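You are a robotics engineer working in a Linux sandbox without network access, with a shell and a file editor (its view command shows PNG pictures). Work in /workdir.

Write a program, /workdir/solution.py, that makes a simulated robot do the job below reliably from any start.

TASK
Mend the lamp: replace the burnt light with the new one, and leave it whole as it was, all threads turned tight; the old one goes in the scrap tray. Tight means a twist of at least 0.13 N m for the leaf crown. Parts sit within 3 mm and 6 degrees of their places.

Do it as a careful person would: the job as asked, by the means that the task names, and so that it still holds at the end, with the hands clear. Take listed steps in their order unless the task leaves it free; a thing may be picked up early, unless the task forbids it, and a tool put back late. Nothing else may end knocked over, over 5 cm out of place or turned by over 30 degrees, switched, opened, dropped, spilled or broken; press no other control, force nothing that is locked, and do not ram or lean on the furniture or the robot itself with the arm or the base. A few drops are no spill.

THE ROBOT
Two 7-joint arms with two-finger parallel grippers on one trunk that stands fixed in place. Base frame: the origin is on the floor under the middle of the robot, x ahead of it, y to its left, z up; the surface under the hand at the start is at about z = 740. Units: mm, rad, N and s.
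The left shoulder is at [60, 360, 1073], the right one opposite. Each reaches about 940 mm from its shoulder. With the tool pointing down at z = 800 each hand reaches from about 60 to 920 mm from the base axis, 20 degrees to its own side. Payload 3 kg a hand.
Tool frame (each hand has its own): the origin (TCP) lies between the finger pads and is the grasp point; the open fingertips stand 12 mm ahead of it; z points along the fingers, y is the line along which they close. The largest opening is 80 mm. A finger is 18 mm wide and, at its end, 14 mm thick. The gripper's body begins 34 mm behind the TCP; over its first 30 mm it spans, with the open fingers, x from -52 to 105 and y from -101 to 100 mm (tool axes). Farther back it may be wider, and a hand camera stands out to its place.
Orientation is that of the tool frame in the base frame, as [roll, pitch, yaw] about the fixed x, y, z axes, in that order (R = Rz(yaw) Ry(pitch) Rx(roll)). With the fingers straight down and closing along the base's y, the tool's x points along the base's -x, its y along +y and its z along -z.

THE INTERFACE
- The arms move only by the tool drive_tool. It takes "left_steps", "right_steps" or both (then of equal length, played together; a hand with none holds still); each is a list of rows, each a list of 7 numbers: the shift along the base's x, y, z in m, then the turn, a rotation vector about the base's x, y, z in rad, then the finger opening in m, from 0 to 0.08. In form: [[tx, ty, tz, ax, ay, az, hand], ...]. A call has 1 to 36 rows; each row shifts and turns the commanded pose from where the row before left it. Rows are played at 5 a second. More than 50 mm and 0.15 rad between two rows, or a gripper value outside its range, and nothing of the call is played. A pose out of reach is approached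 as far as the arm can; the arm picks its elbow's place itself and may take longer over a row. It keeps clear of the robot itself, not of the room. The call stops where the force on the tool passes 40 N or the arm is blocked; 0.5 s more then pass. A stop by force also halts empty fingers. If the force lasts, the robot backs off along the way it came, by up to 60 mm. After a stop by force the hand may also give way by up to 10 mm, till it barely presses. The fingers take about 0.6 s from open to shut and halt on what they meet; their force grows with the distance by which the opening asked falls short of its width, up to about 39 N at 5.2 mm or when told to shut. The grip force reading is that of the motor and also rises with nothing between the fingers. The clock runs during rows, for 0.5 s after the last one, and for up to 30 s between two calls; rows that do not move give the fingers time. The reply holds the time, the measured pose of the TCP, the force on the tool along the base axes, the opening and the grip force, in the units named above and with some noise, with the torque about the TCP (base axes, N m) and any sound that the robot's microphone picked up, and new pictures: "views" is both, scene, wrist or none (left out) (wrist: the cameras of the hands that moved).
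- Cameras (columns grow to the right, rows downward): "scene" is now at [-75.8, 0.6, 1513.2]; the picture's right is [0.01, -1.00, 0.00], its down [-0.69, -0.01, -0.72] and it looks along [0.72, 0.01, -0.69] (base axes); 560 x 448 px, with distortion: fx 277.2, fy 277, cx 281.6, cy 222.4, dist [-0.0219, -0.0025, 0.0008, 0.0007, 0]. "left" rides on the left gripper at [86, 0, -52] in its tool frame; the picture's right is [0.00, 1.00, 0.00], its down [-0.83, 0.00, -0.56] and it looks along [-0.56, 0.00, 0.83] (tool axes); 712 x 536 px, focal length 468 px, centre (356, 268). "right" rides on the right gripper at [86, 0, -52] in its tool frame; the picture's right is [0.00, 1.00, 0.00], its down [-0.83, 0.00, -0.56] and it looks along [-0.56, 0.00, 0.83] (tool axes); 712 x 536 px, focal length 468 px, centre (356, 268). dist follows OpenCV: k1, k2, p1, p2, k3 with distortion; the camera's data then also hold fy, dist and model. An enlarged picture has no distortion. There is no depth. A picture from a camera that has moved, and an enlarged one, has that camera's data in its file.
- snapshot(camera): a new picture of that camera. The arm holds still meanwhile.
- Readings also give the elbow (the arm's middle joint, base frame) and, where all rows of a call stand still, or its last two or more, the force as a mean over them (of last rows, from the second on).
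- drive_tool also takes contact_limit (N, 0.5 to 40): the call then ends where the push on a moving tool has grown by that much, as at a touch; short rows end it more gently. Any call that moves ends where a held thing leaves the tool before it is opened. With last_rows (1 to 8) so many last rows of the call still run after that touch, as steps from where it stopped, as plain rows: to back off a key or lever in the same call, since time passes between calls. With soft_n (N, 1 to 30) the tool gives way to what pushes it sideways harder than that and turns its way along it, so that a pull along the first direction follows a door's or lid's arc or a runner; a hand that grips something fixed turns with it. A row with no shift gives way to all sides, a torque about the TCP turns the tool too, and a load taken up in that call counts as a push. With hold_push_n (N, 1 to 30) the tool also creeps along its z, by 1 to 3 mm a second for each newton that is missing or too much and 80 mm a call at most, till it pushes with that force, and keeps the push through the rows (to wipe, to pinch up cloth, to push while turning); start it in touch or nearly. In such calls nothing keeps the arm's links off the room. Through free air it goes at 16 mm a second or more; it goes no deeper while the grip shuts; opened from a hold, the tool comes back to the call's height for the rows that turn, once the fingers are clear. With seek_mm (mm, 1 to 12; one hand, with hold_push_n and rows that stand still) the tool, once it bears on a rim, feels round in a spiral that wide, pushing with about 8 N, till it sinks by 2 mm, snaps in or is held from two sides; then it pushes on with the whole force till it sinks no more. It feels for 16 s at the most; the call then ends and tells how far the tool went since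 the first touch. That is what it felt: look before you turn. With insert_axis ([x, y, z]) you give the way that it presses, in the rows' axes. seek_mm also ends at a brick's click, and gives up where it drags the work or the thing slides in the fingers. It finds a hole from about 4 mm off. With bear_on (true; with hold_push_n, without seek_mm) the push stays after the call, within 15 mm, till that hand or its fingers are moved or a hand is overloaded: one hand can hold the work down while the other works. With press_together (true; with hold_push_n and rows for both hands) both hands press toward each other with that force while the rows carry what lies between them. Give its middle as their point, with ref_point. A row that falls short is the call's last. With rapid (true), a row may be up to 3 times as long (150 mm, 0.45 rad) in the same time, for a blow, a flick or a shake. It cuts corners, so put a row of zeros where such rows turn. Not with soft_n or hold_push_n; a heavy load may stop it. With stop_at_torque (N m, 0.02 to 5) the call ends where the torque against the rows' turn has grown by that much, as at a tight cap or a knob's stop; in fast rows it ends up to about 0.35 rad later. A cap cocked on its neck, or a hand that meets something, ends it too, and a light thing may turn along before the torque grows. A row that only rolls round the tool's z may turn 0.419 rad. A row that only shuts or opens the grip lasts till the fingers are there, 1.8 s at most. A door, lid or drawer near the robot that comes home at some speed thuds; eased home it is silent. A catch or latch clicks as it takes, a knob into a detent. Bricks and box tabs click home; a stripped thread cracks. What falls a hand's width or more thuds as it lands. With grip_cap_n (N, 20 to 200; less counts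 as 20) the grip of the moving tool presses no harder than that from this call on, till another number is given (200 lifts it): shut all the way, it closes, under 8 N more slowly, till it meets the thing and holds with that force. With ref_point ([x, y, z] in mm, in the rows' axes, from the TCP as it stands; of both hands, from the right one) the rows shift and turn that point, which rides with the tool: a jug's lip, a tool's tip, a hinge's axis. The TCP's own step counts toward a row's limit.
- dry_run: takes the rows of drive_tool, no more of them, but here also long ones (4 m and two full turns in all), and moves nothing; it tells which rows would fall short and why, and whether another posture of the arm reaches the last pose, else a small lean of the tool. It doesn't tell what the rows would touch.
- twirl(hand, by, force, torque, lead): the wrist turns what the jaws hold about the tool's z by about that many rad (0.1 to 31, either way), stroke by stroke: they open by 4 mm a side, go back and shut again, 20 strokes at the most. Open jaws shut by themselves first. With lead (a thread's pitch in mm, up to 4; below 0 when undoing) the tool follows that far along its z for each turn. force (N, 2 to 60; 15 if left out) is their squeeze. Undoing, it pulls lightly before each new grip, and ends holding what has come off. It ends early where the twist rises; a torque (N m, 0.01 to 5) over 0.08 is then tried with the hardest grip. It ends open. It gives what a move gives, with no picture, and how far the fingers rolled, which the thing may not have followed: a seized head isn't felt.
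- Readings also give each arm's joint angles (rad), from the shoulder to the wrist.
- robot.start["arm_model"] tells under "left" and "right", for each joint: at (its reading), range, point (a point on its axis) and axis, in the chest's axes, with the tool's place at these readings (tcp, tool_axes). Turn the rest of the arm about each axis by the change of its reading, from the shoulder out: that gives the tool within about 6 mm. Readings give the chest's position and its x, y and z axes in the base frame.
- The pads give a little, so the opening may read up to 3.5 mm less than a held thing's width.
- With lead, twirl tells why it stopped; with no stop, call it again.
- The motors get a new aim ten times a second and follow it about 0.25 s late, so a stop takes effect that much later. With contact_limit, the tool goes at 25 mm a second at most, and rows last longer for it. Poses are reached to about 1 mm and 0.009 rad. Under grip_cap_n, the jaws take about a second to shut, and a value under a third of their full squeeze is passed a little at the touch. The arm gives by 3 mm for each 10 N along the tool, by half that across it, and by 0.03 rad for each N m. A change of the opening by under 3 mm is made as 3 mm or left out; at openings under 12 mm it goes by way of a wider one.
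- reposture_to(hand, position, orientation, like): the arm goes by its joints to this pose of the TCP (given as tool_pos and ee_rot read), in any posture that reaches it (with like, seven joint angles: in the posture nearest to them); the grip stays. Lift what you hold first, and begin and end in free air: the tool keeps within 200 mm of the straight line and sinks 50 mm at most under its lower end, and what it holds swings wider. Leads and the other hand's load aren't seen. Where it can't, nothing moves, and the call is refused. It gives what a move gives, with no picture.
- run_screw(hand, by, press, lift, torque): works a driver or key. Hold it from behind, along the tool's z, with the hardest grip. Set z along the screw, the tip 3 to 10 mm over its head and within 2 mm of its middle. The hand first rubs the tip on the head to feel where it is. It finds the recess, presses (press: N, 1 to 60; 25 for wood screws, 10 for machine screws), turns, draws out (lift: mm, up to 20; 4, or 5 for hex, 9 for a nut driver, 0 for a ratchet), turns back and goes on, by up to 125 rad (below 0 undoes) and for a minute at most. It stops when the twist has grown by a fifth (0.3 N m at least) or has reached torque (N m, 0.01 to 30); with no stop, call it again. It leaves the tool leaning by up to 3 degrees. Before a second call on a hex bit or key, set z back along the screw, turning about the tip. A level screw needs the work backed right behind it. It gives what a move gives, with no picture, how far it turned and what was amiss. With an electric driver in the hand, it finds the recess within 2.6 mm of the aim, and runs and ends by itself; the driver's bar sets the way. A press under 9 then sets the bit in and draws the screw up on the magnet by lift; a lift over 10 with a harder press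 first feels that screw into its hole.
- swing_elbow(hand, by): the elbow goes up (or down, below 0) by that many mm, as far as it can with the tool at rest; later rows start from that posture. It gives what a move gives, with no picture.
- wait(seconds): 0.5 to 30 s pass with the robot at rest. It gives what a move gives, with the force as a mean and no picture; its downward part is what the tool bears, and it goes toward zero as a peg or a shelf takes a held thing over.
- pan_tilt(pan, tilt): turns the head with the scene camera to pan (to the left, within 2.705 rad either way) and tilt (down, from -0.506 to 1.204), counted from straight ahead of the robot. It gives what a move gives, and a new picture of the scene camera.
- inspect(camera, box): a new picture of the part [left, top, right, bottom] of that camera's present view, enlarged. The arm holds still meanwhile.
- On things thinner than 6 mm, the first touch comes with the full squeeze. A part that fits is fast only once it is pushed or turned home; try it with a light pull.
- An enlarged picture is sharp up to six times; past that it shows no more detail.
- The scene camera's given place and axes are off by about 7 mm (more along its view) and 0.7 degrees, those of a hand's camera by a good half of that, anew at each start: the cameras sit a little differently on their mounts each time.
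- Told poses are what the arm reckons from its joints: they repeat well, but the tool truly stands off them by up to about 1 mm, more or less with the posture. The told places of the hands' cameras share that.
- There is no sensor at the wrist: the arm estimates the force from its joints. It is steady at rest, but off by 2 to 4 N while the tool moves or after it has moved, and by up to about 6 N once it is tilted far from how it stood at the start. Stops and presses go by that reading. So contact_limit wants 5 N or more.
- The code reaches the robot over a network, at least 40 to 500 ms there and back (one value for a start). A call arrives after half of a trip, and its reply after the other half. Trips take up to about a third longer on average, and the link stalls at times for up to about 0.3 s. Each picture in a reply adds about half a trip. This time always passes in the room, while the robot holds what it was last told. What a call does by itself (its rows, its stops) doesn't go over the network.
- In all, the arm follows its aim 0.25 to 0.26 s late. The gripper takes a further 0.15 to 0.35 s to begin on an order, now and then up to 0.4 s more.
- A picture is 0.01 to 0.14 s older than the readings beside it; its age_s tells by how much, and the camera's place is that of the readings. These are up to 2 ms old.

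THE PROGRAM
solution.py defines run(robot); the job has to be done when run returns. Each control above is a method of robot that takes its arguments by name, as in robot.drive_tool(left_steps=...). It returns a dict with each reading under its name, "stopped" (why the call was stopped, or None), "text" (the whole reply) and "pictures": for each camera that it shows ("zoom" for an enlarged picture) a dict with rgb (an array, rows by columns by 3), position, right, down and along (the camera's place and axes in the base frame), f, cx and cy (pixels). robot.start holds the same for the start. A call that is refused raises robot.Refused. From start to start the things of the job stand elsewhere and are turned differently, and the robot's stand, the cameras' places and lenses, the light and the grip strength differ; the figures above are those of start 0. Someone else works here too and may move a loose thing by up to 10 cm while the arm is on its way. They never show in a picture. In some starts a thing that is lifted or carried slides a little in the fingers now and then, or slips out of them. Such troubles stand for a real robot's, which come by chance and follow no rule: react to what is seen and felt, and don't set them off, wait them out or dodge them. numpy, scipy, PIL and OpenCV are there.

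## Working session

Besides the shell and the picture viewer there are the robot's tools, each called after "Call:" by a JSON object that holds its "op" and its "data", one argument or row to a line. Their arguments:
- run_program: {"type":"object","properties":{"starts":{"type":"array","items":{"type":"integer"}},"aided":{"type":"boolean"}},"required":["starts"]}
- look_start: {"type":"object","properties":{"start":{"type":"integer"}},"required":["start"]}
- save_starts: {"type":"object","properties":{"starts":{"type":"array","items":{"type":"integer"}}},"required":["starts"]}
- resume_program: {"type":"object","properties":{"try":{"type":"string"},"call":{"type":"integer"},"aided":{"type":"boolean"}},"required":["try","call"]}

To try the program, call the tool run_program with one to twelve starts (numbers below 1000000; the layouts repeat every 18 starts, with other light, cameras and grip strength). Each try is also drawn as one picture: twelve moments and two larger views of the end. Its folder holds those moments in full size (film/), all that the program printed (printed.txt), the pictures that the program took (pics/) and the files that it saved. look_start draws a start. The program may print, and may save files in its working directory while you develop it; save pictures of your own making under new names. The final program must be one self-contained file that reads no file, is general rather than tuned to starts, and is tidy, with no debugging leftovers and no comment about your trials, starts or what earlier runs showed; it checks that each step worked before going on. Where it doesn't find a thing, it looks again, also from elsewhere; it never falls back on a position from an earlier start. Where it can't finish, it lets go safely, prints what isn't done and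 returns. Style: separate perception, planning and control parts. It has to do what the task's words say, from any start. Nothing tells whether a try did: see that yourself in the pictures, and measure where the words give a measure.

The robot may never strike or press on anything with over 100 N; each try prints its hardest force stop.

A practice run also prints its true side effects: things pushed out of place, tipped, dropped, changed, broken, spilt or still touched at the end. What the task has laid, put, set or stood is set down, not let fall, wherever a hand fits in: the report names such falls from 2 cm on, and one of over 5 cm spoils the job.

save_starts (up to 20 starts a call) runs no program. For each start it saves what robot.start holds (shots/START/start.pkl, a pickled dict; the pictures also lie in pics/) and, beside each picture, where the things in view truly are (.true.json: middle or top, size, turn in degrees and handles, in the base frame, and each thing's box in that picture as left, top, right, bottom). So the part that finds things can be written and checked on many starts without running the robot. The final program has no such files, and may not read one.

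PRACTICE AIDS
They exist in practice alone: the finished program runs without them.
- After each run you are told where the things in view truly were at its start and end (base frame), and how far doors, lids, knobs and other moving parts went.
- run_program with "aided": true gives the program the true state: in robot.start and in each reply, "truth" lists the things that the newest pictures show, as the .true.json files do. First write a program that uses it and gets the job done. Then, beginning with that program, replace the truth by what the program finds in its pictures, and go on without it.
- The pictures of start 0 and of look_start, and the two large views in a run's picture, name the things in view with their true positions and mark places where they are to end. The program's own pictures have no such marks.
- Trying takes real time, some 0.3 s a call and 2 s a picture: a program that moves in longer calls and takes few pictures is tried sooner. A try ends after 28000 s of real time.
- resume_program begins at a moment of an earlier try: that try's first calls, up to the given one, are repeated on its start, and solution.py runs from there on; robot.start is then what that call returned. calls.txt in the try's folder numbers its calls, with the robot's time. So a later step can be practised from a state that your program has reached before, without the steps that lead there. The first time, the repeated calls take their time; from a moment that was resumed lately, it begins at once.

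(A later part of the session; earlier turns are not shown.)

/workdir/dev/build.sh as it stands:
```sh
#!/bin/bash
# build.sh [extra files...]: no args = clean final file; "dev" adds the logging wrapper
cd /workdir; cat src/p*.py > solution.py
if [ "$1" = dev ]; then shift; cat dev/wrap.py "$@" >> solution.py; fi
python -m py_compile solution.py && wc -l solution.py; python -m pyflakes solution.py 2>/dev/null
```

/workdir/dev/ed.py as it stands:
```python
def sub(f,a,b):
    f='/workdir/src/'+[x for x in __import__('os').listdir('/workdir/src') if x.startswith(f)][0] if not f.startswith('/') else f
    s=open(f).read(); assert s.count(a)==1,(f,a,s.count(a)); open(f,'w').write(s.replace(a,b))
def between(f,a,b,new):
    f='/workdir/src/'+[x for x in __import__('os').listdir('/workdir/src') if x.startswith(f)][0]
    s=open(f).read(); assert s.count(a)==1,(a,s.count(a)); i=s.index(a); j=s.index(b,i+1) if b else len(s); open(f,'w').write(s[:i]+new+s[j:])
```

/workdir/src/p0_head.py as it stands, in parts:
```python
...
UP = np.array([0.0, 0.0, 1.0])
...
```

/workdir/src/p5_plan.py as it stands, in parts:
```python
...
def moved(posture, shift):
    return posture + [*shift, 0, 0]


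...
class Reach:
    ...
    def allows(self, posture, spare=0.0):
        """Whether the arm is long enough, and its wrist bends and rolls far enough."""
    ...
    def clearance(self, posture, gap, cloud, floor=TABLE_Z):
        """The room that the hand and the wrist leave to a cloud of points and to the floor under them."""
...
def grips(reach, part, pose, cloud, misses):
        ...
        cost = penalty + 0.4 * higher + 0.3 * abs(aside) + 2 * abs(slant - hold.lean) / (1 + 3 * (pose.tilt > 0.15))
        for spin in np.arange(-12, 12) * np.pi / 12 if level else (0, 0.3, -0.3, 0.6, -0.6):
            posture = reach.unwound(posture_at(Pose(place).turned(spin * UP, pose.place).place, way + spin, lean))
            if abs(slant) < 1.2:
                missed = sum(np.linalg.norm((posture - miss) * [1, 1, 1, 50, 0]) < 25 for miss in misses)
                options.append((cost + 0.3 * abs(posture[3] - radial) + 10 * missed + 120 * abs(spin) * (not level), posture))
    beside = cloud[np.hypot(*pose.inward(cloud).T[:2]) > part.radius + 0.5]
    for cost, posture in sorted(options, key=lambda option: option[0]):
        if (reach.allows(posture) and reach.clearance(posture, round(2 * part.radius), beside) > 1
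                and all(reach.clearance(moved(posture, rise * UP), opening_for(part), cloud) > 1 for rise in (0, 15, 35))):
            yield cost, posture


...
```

```bash
cd /workdir/dev; python - <<'E'
from ed import *
sub('p5','''        if (reach.allows(posture) and reach.clearance(posture, round(2 * part.radius), beside) > 1
''','''        if (reach.allows(posture) and reach.allows(moved(posture, 50 * UP), -4) and reach.clearance(posture, round(2 * part.radius), beside) > 1
''')
E
cd ..; dev/build.sh dev; cp -r src backup/src_034; cat src/p1_things.py src/p4_find.py
```

```text
2025 solution.py


# ======================================================================================
# The things
# ======================================================================================

@dataclass(frozen=True, eq=False)
class Round:
    """A turned shape. Its corners are (height, radius) pairs."""
    name: str
    outline: tuple      # corners of the outer wall, from the bottom up
    bore: tuple         # corners of the inner wall
    rims: tuple         # the circles that show as edges in a picture
    smooth: tuple       # the (low, high) stretch of the outer wall whose sides show as clean edges
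    tint: tuple = ()    # its colours, as ranges of red / green, blue / green and green
    seat: float = FOOT_TOP      # the height of its underside in the whole lamp

    @property
    def height(self):
        return self.outline[-1][0]

    @property
    def radius(self):
        return max(radius for _, radius in self.outline)

    def radius_at(self, height):
        return np.interp(height, *zip(*self.outline))

    @cached_property
    def skin(self):
        """Points all over its outer wall."""
        heights = np.linspace(0, self.height, int(self.height / 9) + 2)
        ring = heading(np.linspace(0, 2 * np.pi, int(self.radius) + 2, endpoint=False))
        return (self.radius_at(heights)[:, None, None] * ring + heights[:, None, None] * UP).reshape(-1, 3)

    def hides(self, points, eye, slack=0.2):
        """Which points its material hides from an eye (all in its own frame)."""
        toward, span = unit(eye - points), np.hypot(self.height / 2, self.radius)
        nearest = ((self.height / 2 * UP - points) * toward).sum(-1)
        sight = points + np.maximum(nearest + np.arange(-span, span, 0.8)[:, None], 0.4)[..., None] * toward
        radius, height = np.hypot(sight[..., 0], sight[..., 1]), sight[..., 2]
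        return ((height > slack) & (height < self.height - slack) & (radius < self.radius_at(height) - slack)
                & (radius > np.interp(height, *zip(*self.bore)) + slack)).any(0)

    def edges(self, eye):
        """Points on the edges that an eye sees, and the edges' directions (all in its own frame)."""
        points, directions = [], []
        for height, radius in self.rims:
            angles = np.linspace(0, 2 * np.pi, int(18 + 2.5 * radius), endpoint=False)
            points.append(radius * heading(angles) + height * UP)
            directions.append(heading(angles + np.pi / 2))
        for side in (-1, 1):
            heights = np.arange(self.smooth[0] + 1.0, self.smooth[1], 1.6)
            radii = self.radius_at(heights)
            slopes = self.radius_at(heights + 0.5) - self.radius_at(heights - 0.5)
            cosines = (radii + slopes * (eye[2] - heights)) / max(np.hypot(*eye[:2]), 1e-6)
            outward = heading(np.arctan2(eye[1], eye[0]) + side * np.arccos(np.clip(cosines, -1, 1)))
            grazed = np.abs(cosines) < 0.9
            points.append((radii[:, None] * outward + heights[:, None] * UP)[grazed])
            directions.append((slopes[:, None] * outward + UP)[grazed])
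        points, directions = np.concatenate(points), np.concatenate(directions)
        apparent = np.linalg.norm(np.cross(unit(directions), unit(eye - points)), axis=1)
        seen = np.diff(np.floor(np.cumsum(apparent)), prepend=0) > 0      # evenly spaced as the eye sees them
        seen[seen] = ~self.hides(points[seen], eye)
        return points[seen], directions[seen]


@dataclass(frozen=True, eq=False)
class Block:
    """A box, known in pictures by the outline of its top."""
    name: str
    half: tuple
    height: float
    corner: float
    tint: tuple

    @cached_property
    def skin(self):
        """Its corners."""
        return np.array(list(itertools.product((-1, 1), (-1, 1), (0, 1)))) * (*self.half, self.height)

    def covers(self, points, margin=0.0):
        """Which points (in its own frame) lie over or under it."""
        return (np.abs(points[..., :2]) <= np.add(self.half, margin)).all(-1)

    def edges(self, eye=None):
        points, directions = [], []
        for along, side in itertools.product((0, 1), (-1, 1)):
            direction, outward = np.eye(3)[along], side * np.eye(3)[1 - along]
            steps = np.linspace(-1, 1, 24)[:, None] * (self.half[along] - self.corner)
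            points.append(steps * direction + self.half[1 - along] * outward + self.height * UP)
            directions.append(np.tile(direction, (24, 1)))
        return np.concatenate(points), np.concatenate(directions)


MAT_TINT = ((0.66, 0.97), (1.1, 1.5), (20, 220))
WHITE = ((0.83, 1.08), (0.89, 1.12), (85, 400))
LIGHT = dict(outline=((0, 14), (14, 14), (15, 13)), bore=((0, 3.6), (15, 3.6)),
             rims=((14, 14), (15, 13), (15, 3.6), (0, 14), (0, 3.7)), smooth=(0, 14))
NEW_LIGHT = Round("new light", **LIGHT, tint=WHITE)
BURNT_LIGHT = Round("burnt light", **LIGHT, tint=((1.12, 1.65), (0.35, 0.88), (25, 170)))
DIFFUSER = Round("frosted diffuser", outline=((0, 17.3), (58.5, 17.3), (61, 15.5)),
                 bore=((0, 15), (58, 15), (58.1, 3.7), (61, 3.7)),
                 rims=((58.5, 17.3), (61, 15.5), (61, 3.7), (0, 17.3), (0, 15)), smooth=(0, 58),
                 tint=WHITE)
SHADE = Round("citrine shade",
              outline=((0, 21.7), (8, 25.8), (16, 27.3), (32, 28.6), (40, 28.6), (56, 27.1), (64, 25.4), (72, 21.7)),
              bore=((0, 19.4), (72, 19.4)), rims=((72, 21.7), (72, 19.4), (0, 21.7), (0, 19.4)), smooth=(0, 0),
              tint=((0.98, 2.0), (0.0, 0.66), (18, 400)))
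COLLAR = Round("brass collar", outline=((0, 16), (2, 17.5), (4.9, 17.5), (5, 21.3), (13, 21.3), (14, 20.6)),
               bore=((0, 4.8), (1.5, 3.6), (14, 3.6)), rims=((14, 20.6), (14, 3.6), (5, 21.3), (4.9, 17.5), (0, 16), (0, 4.8)),
               smooth=(5, 13), tint=((0.85, 1.7), (0.15, 1.06), (20, 400)), seat=835.0)
CROWN = Round("leaf crown", outline=((0, 12.9), (13.6, 12.9), (14, 10.5), (32, 11.5), (45, 2)),
              bore=((0, 3), (12, 3), (12.1, -1), (45, -1)), rims=((0, 12.9), (13.6, 12.9), (0, 3.5)), smooth=(0, 13),
              tint=((0.0, 0.68), (0.0, 0.92), (14, 200)), seat=849.0)
ROD = Round("rod", outline=((0, 3), (90, 3), (91, 2.1)), bore=((0, -1), (91, -1)), rims=((91, 2.1),), smooth=(0, 0))
FOOT = Block("lamp foot", half=(50, 50), height=26.0, corner=5, tint=((0.85, 1.12), (0.6, 1.06), (90, 400)))
TRAY = Block("scrap tray", half=(55, 45), height=22.0, corner=12, tint=((1.6, 6.0), (0.75, 1.35), (10, 160)))
CLEAT = Block("cleat", half=(7, 43), height=14.0, corner=0, tint=())
CLEAT_PLACES = [standing(58 * heading(way), 0, way) for way in np.arange(4) * np.pi / 2]      # in the foot's frame
STACK = (DIFFUSER, SHADE, COLLAR, CROWN)        # what goes on the rod after the light, in that order
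TRAY_FLOOR = 744.0
LED_RING = 8.8
THREAD_PITCH = 1.0
THREAD_LENGTH = 4.0


def looks_right(part, fit, views):
    """Whether the edges and the colours in the pictures bear a fitted part out."""
    for view in views:
        patch = view.patch(part, fit.pose)
        for other, pose in view.known.items():
            if other is not part and view.depth(pose.at(other.height / 2)) < view.depth(fit.pose.at(part.height / 2)) - 20:
                patch &= ~view.patch(other, pose)
        if patch.sum() < 100 or has_tint(view.rgb[patch] * view.balance, part.tint).mean() < 0.35:
            return False
    return fit.agreement > (0.27 if part in (SHADE, CROWN) else 0.36)


def upside_down(part, pose):
    return pose.turned(np.pi * pose.turn[:, 0], pose.at(part.height / 2))


def find_again(part, pose, views):
    """The part's pose if it still rests about where it was thought to, perhaps the other way round; else None."""
    play = leeway((5, 5, 0.3), (0.004,) * 3) if np.sin(pose.tilt) < 0.05 else leeway((5, 5, 1), (0.1,) * 3)
    fit, flipped = (best_fit(part, [guess], disc(10, 0.8), views, play) for guess in (pose, upside_down(part, pose)))
    if part in (DIFFUSER, COLLAR) and flipped.support > fit.support + 6:
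        fit = flipped
    return fit.pose if looks_right(part, fit, views) else None


def shows_through(part, pose, view):
    """How much the picture bears out edges of known things that a part in that pose would hide."""
    others = {other: where for other, where in view.known.items() if other is not part}
    bare, covered = (sum(edge_match(other, where, [view.knowing(known)])[0][0] for other, where in others.items())
                     for known in (others, others | {part: pose}))
    return bare - covered


def find_on_rod(part, rod, view):
    """The pose of a part that sits at any height on the rod or hangs askew on its tip, or None."""
    hollow, upright = part in (DIFFUSER, SHADE), standing(rod.place, part.seat)
    rises = np.arange(0, ROD_TOP - part.seat + 1)[:, None, None] * UP
    shifts = disc(4.3 if hollow else 2.2, 0.7) + rises
    fit = best_fit(part, [upright], shifts.reshape(-1, 3), [view], leeway((2, 2, 2), (0.005, 0.005, 0)))
    if fit.agreement < 0.55:
        guesses = [upright.turned(tilt, upright.place) for tilt in disc(0.56, 0.135)]
        shifts = disc(12, 2) + rises[-round(part.height) - 3::2]
        askew = best_fit(part, guesses, shifts.reshape(-1, 3), [view], leeway((3, 3, 3), (0.08, 0.08, 0)), 4)
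        fit = askew if askew.agreement > max(fit.agreement + 0.1, 0.55) else fit
    return fit.pose if looks_right(part, fit, [view]) and fit.support > shows_through(part, fit.pose, view) else None


def light_is_covered(rod, view):
    """Whether the diffuser is seen down on the foot, rather than the light inside it."""
    diffuser, light = (best_fit(part, [rod], disc(2.2, 0.7), [view], leeway((0.5, 0.5, 0.2))) for part in (DIFFUSER, NEW_LIGHT))
    return diffuser.support > max(light.support, 17)


def pose_in_hand(part, pose, tool, view, resting):
    """The pose of a held part, or None if it isn't there.

    One picture tells little of depth, so the plainest story that fits it is taken: a part that still rests has
    at most been pushed sideways, and a lifted one has stayed put, or else has slid down and turned between the pads.
    """
    across = unit(np.cross(tool.turn[:, 1], UP))
    play = partial(leeway, axes=np.stack([across, tool.turn[:, 1], UP], 1))
    views = [view, view.silhouette(part, smoothing=21)] if part is SHADE else [view]
    turned = [pose.turned(angle * tool.turn[:, 1], tool.place) for angle in np.linspace(-0.48, 0.48, 17)]
    put = play((1, 0.3, 0.1), (0.002,) * 3) if resting else play((0.1, 0.3, 0.7), (0.003, 0.006, 0.003))
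    stories = [(1.0, [pose], np.zeros((1, 3)), put),
               (1.5 if resting else 1.15, turned, np.arange(-14, 8, 0.5)[:, None] * UP, play((0.2, 0.5, 3), (0.01, 0.04, 0.01))),
               (1.5 if resting else 1.25, turned, disc(14, 1.0, across, UP), play((3, 1, 3), (0.01, 0.05, 0.01)))]
    fits = [(best_fit(part, guesses, shifts, views, give, min(len(guesses), 4)), doubt) for doubt, guesses, shifts, give in stories]
    fit, _ = max(fits, key=lambda entry: (entry[0].support + 100) / entry[1])
    return fit.pose if looks_right(part, fit, [view]) else None


def diodes_on_top(pose, views):
    """The pose of the new light, turned over if need be, so that the face with the eight diodes is its top."""
    sides = [(face, view) for face in (pose, upside_down(NEW_LIGHT, pose)) for view in views]
    face, view = max(sides, key=lambda side: side[0].axis @ unit(side[1].position - side[0].place))
    angles = np.linspace(0, 2 * np.pi, 64, endpoint=False)
    blue = view.colours(view.project(face.outward(LED_RING * heading(angles[None]) + NEW_LIGHT.height * UP)))[0, :, 2]
    return face if abs(blue @ np.exp(8j * angles)) > 0.035 * blue.sum() else upside_down(NEW_LIGHT, face)


def peaks(grid, strength, least, apart, most):
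    """The grid's points at which the strength peaks, the strongest first."""
    strength = strength.copy()
    for _ in range(most):
        if strength.max() < least:
            return
        spot = grid[np.unravel_index(strength.argmax(), strength.shape)]
        strength[np.linalg.norm((grid - spot)[..., :2], axis=-1) < apart] = 0
        yield spot


def tipped(part, spot, tilt, ways):
    """The poses of a part that is tipped by that angle, to so many sides, and bears on the floor under its middle."""
    poses = [Pose(spot).turned(tilt * heading(way), spot + part.height / 2 * UP) for way in np.arange(ways) * 2 * np.pi / ways]
    return [pose.shifted((spot[2] - pose.outward(part.skin)[:, 2].min()) * UP) for pose in poses]


def fits_near(part, spot, views):
    """Fits of a part that stands, lies or leans on something near a spot; the plainer the pose, the more it counts."""
    shifts = disc(18, np.clip(min(view.depth(spot) for view in views) / 150, 1.3, 2.5))
    fits = [best_fit(part, tipped(part, spot, tilt, 1), shifts, views, leeway((5, 5, 1)), 1) for tilt in (0, np.pi)]
    fits.append(best_fit(part, tipped(part, spot, np.pi / 2, 32), shifts, views, leeway((5, 5, 2), (0.1, 0.1, 0.2)), 4))
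    fits[-1].support *= 0.93
    if 0.25 < max(fit.agreement for fit in fits) < 0.75:
        guesses = [pose for rise, tilt in itertools.product((0, CLEAT.height), (0.3, 0.65, 1.1, 2.0, 2.5, 2.85))
                   for pose in tipped(part, spot + rise * UP, tilt, round(16 * np.sin(tilt)))]
        fits.append(best_fit(part, guesses, disc(18, 2.0), views, leeway((5, 5, 3), (0.15, 0.15, 0.2)), 5))
        fits[-1].support *= 0.85
    return fits


def find_part(part, views, floor, others, grounds, least):
    """The pose of a part that rests in any way on the floor, with at least that agreement, or None.

    The floor is a 4 mm grid of points, with the likeliest place in its middle.
    Others and grounds list known things with their poses: those that it isn't on, and those that it may be on.
    """
    least *= 0.72 if part is CROWN else 1       # its outline is ragged, but nothing else is green
    plain, views = ([view.above_fingers() for view in views] for _ in range(2))
    masks = [view.silhouette(part, others) for view in views]
    for view, (shape, pose) in itertools.product(views + masks, [*others, *grounds]):
        view.overlook(shape, pose)
    middles = floor + min(part.height / 2, part.radius) * UP
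    tinted = np.mean([np.where(mask.inside(mask.project(middles)), sample(mask.rgb, mask.project(middles))[..., 0], 0)
                      for mask in masks], 0)
    strength, firm, fits = cv2.GaussianBlur(tinted, (0, 0), part.radius / 7), np.isfinite(floor[..., 2]), []
    strength[len(floor) // 2, len(floor) // 2] *= 2
    for spot in peaks(floor, strength * firm, 28, 28, 8 // len(views)):
        for fit in fits_near(part, spot, views + masks):
            fit.agreement = (fit.agreement + edge_match(part, fit.pose, plain)[1][0]) / 2
            on_floor = np.hypot(*(floor[firm] - fit.pose.at(part.height / 2)).T[:2]).min() < 4
            if on_floor and fit.agreement > least and looks_right(part, fit, plain):
                fits.append(fit)
    if not fits:
        return None
    pose = max(fits, key=lambda fit: fit.support).pose
    return diodes_on_top(pose, plain) if part is NEW_LIGHT else pose


def spot_lamp(view):
    """Roughly where the whole lamp stands, or None: green over amber over a pale foot, with mat around it."""
    grid = level_grid((350, -500), (1000, 700), 4, 0.0)
    signs = [(CROWN.tint, [(0, 0, z) for z in (856, 866, 876)]),
             (SHADE.tint, [(0, y, z) for y in (-14, 14) for z in (785, 805, 825)]),
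             (FOOT.tint, [(x, y, FOOT_TOP) for x in (-35, 0, 35) for y in (-40, 40)]),
             (MAT_TINT, [100 * heading(way) + TABLE_Z * UP for way in np.linspace(1.5, 4.8, 8)])]
    strength = np.prod([np.mean([view.shows(grid + point, tint) for point in points], 0) for tint, points in signs], 0)
    return next(peaks(grid + TABLE_Z * UP, cv2.GaussianBlur(strength, (0, 0), 1.0), 0.15, 1, 1), None)


def fit_block(block, guesses, reach, views):
    """The pose of the foot or the tray, within reach of one of the guesses, or None."""
    views = [view.above_fingers() for view in views]
    fit = best_fit(block, guesses, disc(reach, 1.5), views, leeway((5, 5, 0.05), (0, 0, 0.05)), tries=3)
    inner = fit.pose.outward(block.edges()[0] * [0.85, 0.85, 1])[None]
    tinted = max(view.shows(inner, block.tint).mean() for view in views)
    return fit.pose if fit.agreement > 0.42 and tinted > 0.3 else None


def find_foot(spot, views):
    return fit_block(FOOT, [standing(spot, TABLE_Z, yaw) for yaw in np.linspace(-0.75, 0.8, 24)], 55, views)


def sight_foot(foot, view):
    """The pose of the foot if it still stands about there, centred under the rod's tip where that shows, else None."""
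    foot = fit_block(FOOT, [foot], 6, [view])
    if foot is None:
        return None
    rod = best_fit(ROD, [standing(foot.place, FOOT_TOP)], disc(3, 0.4), [view], leeway((3, 3, 0.05)))
    return foot.shifted((rod.pose.place - foot.place) * [1, 1, 0]) if rod.agreement > 0.55 else foot


def find_tray(view):
    grid = level_grid((350, -600), (1000, 700), 5, TABLE_Z + TRAY.height / 2)
    for spot in peaks(grid, cv2.GaussianBlur(view.shows(grid, TRAY.tint).astype(float), (0, 0), 6), 0.4, 90, 3):
        pose = fit_block(TRAY, [standing(spot, TABLE_Z, yaw) for yaw in np.linspace(0, np.pi, 40, endpoint=False)], 24, [view])
        if pose is not None:
            return pose
    return None


def bare_mat(view, grid):
    """Where on the grid a view shows the bare mat: the largest stretch of its tint."""
    tinted = view.with_picture(cv2.blur(view.rgb, (3, 3))).shows(grid, MAT_TINT).astype(np.uint8)
    regions = cv2.connectedComponents(cv2.erode(tinted, np.ones((3, 3))), connectivity=4)[1]
    largest = regions == np.bincount(regions.ravel(), minlength=2)[1:].argmax() + 1
    return cv2.dilate(largest.astype(np.uint8), np.ones((3, 3))) > 0
```

Call:
{"op": "run_program", "data": {
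  "starts": [223,224,225,226,227,228,229,230,231,232,233,234]
}}

```text
start 223: the program ran to its end; ended at 700 s after 445 calls; force stops 0; side effects: none; picture: runs/034_start223/film.png
truly, at the start (base frame, mm): citrine shade middle [685.0, 10.0, 804.0], turned -90.0 degrees; brass collar middle [685.0, 10.0, 842.0], turned -90.0 degrees; new light middle [596.0, 124.0, 748.0], turned -78.0 degrees; leaf crown middle [685.0, 10.0, 871.0], turned -90.0 degrees; scrap tray top [675.0, -240.0, 744.0], turned -90.0 degrees; scrap tray middle [675.0, -240.0, 751.0], turned -90.0 degrees; marble lamp foot middle [685.0, 10.0, 800.0], turned -90.0 degrees
truly, at the end (base frame, mm): citrine shade middle [686.0, 11.0, 804.0], turned -86.0 degrees; brass collar middle [686.0, 10.0, 842.0], turned -91.0 degrees; leaf crown middle [685.0, 10.0, 871.0], turned -7.0 degrees; burnt light middle [674.0, -242.0, 752.0], turned -2.0 degrees; scrap tray top [675.0, -241.0, 744.0], turned -90.0 degrees
473 leaf crown has slid too far in the fingers; 487 leaf crown didn't come to rest where it should; 514 leaf crown has moved; 694 done: the lamp is mended;

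start 224: the program ran to its end; ended at 606 s after 371 calls; force stops 0; side effects: none; picture: runs/034_start224/film.png
truly, at the start (base frame, mm): citrine shade middle [635.0, 160.0, 804.0], turned -90.0 degrees; brass collar middle [635.0, 160.0, 842.0], turned -90.0 degrees; new light middle [675.0, 40.0, 748.0], turned -130.0 degrees; leaf crown middle [635.0, 160.0, 871.0], turned -90.0 degrees; scrap tray top [598.0, -68.0, 744.0], turned 178.0 degrees; marble lamp foot middle [635.0, 160.0, 800.0], turned -90.0 degrees; scrap tray middle [598.0, -68.0, 751.0], turned 178.0 degrees
truly, at the end (base frame, mm): citrine shade middle [635.0, 160.0, 804.0], turned -92.0 degrees; brass collar middle [635.0, 160.0, 842.0], turned -90.0 degrees; leaf crown middle [635.0, 160.0, 871.0], turned 21.0 degrees; burnt light middle [597.0, -69.0, 752.0], turned 91.0 degrees; scrap tray top [598.0, -68.0, 744.0], turned 178.0 degrees
197 frosted diffuser isn't where it was; 601 done: the lamp is mended;

start 225: the program ran to its end; ended at 670 s after 360 calls; force stops 0; side effects: none; picture: runs/034_start225/film.png
truly, at the start (base frame, mm): citrine shade middle [735.0, 110.0, 804.0], turned -90.0 degrees; brass collar middle [735.0, 110.0, 842.0], turned -90.0 degrees; new light middle [821.0, 6.0, 748.0], turned -62.0 degrees; leaf crown middle [735.0, 110.0, 871.0], turned -90.0 degrees; scrap tray top [704.0, -53.0, 744.0], turned -88.0 degrees; scrap tray middle [704.0, -53.0, 751.0], turned -88.0 degrees; marble lamp foot middle [735.0, 110.0, 800.0], turned -90.0 degrees
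truly, at the end (base frame, mm): citrine shade middle [735.0, 111.0, 804.0], turned -91.0 degrees; brass collar middle [735.0, 110.0, 842.0], turned -91.0 degrees; leaf crown middle [735.0, 110.0, 871.0], turned 16.0 degrees; burnt light middle [704.0, -53.0, 752.0], turned -20.0 degrees; scrap tray top [704.0, -53.0, 744.0], turned -88.0 degrees
664 done: the lamp is mended;

start 226: the program ran to its end; ended at 641 s after 363 calls; force stops 0; side effects: none; picture: runs/034_start226/film.png
truly, at the start (base frame, mm): citrine shade middle [785.0, 160.0, 804.0], turned -90.0 degrees; brass collar middle [785.0, 160.0, 842.0], turned -90.0 degrees; new light middle [835.0, 42.0, 748.0], turned -44.0 degrees; leaf crown middle [785.0, 160.0, 871.0], turned -90.0 degrees; scrap tray top [676.0, -25.0, 744.0], turned -130.0 degrees; scrap tray middle [676.0, -25.0, 751.0], turned -130.0 degrees; marble lamp foot middle [785.0, 160.0, 800.0], turned -90.0 degrees
truly, at the end (base frame, mm): citrine shade middle [785.0, 160.0, 804.0], turned -91.0 degrees; brass collar middle [785.0, 160.0, 842.0], turned -91.0 degrees; leaf crown middle [785.0, 160.0, 871.0], turned 23.0 degrees; burnt light middle [677.0, -23.0, 752.0], turned -26.0 degrees; scrap tray top [676.0, -25.0, 744.0], turned -130.0 degrees
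459 leaf crown isn't where it was; 636 done: the lamp is mended;

start 227: the program ran to its end; ended at 854 s after 424 calls; force stops 0; side effects: none; picture: runs/034_start227/film.png
truly, at the start (base frame, mm): citrine shade middle [785.0, 10.0, 804.0], turned -90.0 degrees; brass collar middle [785.0, 10.0, 842.0], turned -90.0 degrees; new light middle [654.0, -220.0, 748.0], turned -146.0 degrees; leaf crown middle [785.0, 10.0, 871.0], turned -90.0 degrees; scrap tray top [807.0, -127.0, 744.0], turned -109.0 degrees
truly, at the end (base frame, mm): citrine shade middle [786.0, 9.0, 804.0], turned -89.0 degrees; brass collar middle [785.0, 9.0, 842.0], turned -91.0 degrees; leaf crown middle [785.0, 10.0, 871.0], turned 17.0 degrees; burnt light middle [798.0, -123.0, 752.0], turned -85.0 degrees; scrap tray top [807.0, -127.0, 744.0], turned -109.0 degrees
283 frosted diffuser didn't come to rest where it shou; 385 burnt light slipped out of the hand; 448 new light slipped out of the hand; 847 done: the lamp is mended;

start 228: the program ran to its end; ended at 732 s after 371 calls; force stops 0; side effects: none; picture: runs/034_start228/film.png
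truly, at the start (base frame, mm): citrine shade middle [735.0, 60.0, 804.0], turned -90.0 degrees; brass collar middle [735.0, 60.0, 842.0], turned -90.0 degrees; new light middle [714.0, -68.0, 748.0], turned -120.0 degrees; leaf crown middle [735.0, 60.0, 871.0], turned -90.0 degrees; scrap tray top [669.0, -157.0, 744.0], turned -1.0 degrees; scrap tray middle [669.0, -157.0, 751.0], turned -1.0 degrees; marble lamp foot middle [735.0, 60.0, 800.0], turned -90.0 degrees
truly, at the end (base frame, mm): citrine shade middle [735.0, 59.0, 804.0], turned -91.0 degrees; brass collar middle [735.0, 59.0, 842.0], turned -91.0 degrees; leaf crown middle [735.0, 60.0, 871.0], turned 15.0 degrees; burnt light middle [670.0, -159.0, 752.0], turned -26.0 degrees; scrap tray top [670.0, -158.0, 744.0], turned -1.0 degrees
725 done: the lamp is mended;

start 229: the program ran to its end; ended at 726 s after 402 calls; force stops 0; side effects: none; picture: runs/034_start229/film.png
truly, at the start (base frame, mm): citrine shade middle [635.0, 160.0, 804.0], turned -90.0 degrees; brass collar middle [635.0, 160.0, 842.0], turned -90.0 degrees; new light middle [687.0, 60.0, 748.0], turned 112.0 degrees; leaf crown middle [635.0, 160.0, 871.0], turned -90.0 degrees; scrap tray top [508.0, 22.0, 744.0], turned 142.0 degrees; scrap tray middle [508.0, 22.0, 751.0], turned 142.0 degrees; marble lamp foot middle [635.0, 160.0, 800.0], turned -90.0 degrees
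truly, at the end (base frame, mm): citrine shade middle [635.0, 160.0, 804.0], turned -92.0 degrees; brass collar middle [635.0, 160.0, 842.0], turned -90.0 degrees; leaf crown middle [635.0, 160.0, 871.0], turned 15.0 degrees; burnt light middle [508.0, 22.0, 752.0], turned 59.0 degrees; scrap tray top [508.0, 22.0, 744.0], turned 142.0 degrees
230 citrine shade slipped out of the hand; 720 done: the lamp is mended;

start 230: the program ran to its end; ended at 771 s after 429 calls; force stops 0; side effects: none; picture: runs/034_start230/film.png
truly, at the start (base frame, mm): citrine shade middle [785.0, 60.0, 804.0], turned -90.0 degrees; brass collar middle [785.0, 60.0, 842.0], turned -90.0 degrees; new light middle [659.0, -77.0, 748.0], turned 96.0 degrees; leaf crown middle [785.0, 60.0, 871.0], turned -90.0 degrees; scrap tray top [775.0, -190.0, 744.0], turned -90.0 degrees; scrap tray middle [775.0, -190.0, 751.0], turned -90.0 degrees
truly, at the end (base frame, mm): citrine shade middle [785.0, 60.0, 804.0], turned -92.0 degrees; brass collar middle [785.0, 60.0, 842.0], turned -96.0 degrees; leaf crown middle [785.0, 60.0, 871.0], turned 16.0 degrees; burnt light middle [776.0, -190.0, 752.0], turned -12.0 degrees; scrap tray top [775.0, -190.0, 744.0], turned -90.0 degrees
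422 new light isn't where it was; 764 done: the lamp is mended;

start 231: the program ran to its end; ended at 616 s after 361 calls; force stops 0; side effects: none; picture: runs/034_start231/film.png
truly, at the start (base frame, mm): citrine shade middle [785.0, 160.0, 804.0], turned -90.0 degrees; brass collar middle [785.0, 160.0, 842.0], turned -90.0 degrees; new light middle [656.0, 30.0, 748.0], turned 108.0 degrees; leaf crown middle [785.0, 160.0, 871.0], turned -90.0 degrees; scrap tray top [824.0, -50.0, 744.0], turned 124.0 degrees; scrap tray middle [824.0, -50.0, 751.0], turned 124.0 degrees
truly, at the end (base frame, mm): citrine shade middle [785.0, 159.0, 804.0], turned -91.0 degrees; brass collar middle [785.0, 160.0, 842.0], turned -91.0 degrees; leaf crown middle [785.0, 160.0, 871.0], turned 21.0 degrees; burnt light middle [824.0, -50.0, 752.0], turned -16.0 degrees; scrap tray top [825.0, -51.0, 744.0], turned 124.0 degrees
610 done: the lamp is mended;

start 232: the program ran to its end; ended at 664 s after 375 calls; force stops 0; side effects: none; picture: runs/034_start232/film.png
truly, at the start (base frame, mm): citrine shade middle [785.0, 160.0, 804.0], turned -90.0 degrees; brass collar middle [785.0, 160.0, 842.0], turned -90.0 degrees; new light middle [664.0, 30.0, 748.0], turned -27.0 degrees; leaf crown middle [785.0, 160.0, 871.0], turned -90.0 degrees; scrap tray top [775.0, -90.0, 744.0], turned -90.0 degrees; scrap tray middle [775.0, -90.0, 751.0], turned -90.0 degrees
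truly, at the end (base frame, mm): citrine shade middle [785.0, 160.0, 804.0], turned -92.0 degrees; brass collar middle [786.0, 160.0, 842.0], turned -92.0 degrees; leaf crown middle [785.0, 160.0, 871.0], turned 20.0 degrees; burnt light middle [775.0, -89.0, 752.0], turned -26.0 degrees; scrap tray top [775.0, -90.0, 744.0], turned -90.0 degrees
372 frosted diffuser isn't where it was; 658 done: the lamp is mended;

start 233: the program ran to its end; ended at 675 s after 396 calls; force stops 0; side effects: none; picture: runs/034_start233/film.png
truly, at the start (base frame, mm): citrine shade middle [685.0, 110.0, 804.0], turned -90.0 degrees; brass collar middle [685.0, 110.0, 842.0], turned -90.0 degrees; new light middle [667.0, -126.0, 748.0], turned -78.0 degrees; leaf crown middle [685.0, 110.0, 871.0], turned -90.0 degrees; scrap tray top [750.0, -18.0, 744.0], turned -11.0 degrees; scrap tray middle [750.0, -18.0, 751.0], turned -11.0 degrees; marble lamp foot middle [685.0, 110.0, 800.0], turned -90.0 degrees
truly, at the end (base frame, mm): citrine shade middle [684.0, 110.0, 804.0], turned -92.0 degrees; brass collar middle [684.0, 110.0, 842.0], turned -90.0 degrees; leaf crown middle [685.0, 110.0, 871.0], turned 13.0 degrees; burnt light middle [752.0, -19.0, 752.0], turned 58.0 degrees; scrap tray top [750.0, -18.0, 744.0], turned -11.0 degrees
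430 fingers didn't shut on the brass collar; 670 done: the lamp is mended;

start 234: the program ran to its end; ended at 729 s after 349 calls; force stops 0; side effects: none; picture: runs/034_start234/film.png
truly, at the start (base frame, mm): citrine shade middle [735.0, 210.0, 804.0], turned -90.0 degrees; brass collar middle [735.0, 210.0, 842.0], turned -90.0 degrees; new light middle [622.0, 158.0, 748.0], turned 0.0 degrees; leaf crown middle [735.0, 210.0, 871.0], turned -90.0 degrees; scrap tray top [725.0, -40.0, 744.0], turned -90.0 degrees; marble lamp foot middle [735.0, 210.0, 800.0], turned -90.0 degrees
truly, at the end (base frame, mm): citrine shade middle [735.0, 209.0, 804.0], turned -89.0 degrees; brass collar middle [735.0, 209.0, 842.0], turned -89.0 degrees; leaf crown middle [735.0, 210.0, 871.0], turned 26.0 degrees; burnt light middle [725.0, -41.0, 752.0], turned -26.0 degrees; scrap tray top [725.0, -40.0, 744.0], turned -90.0 degrees
722 done: the lamp is mended;
```

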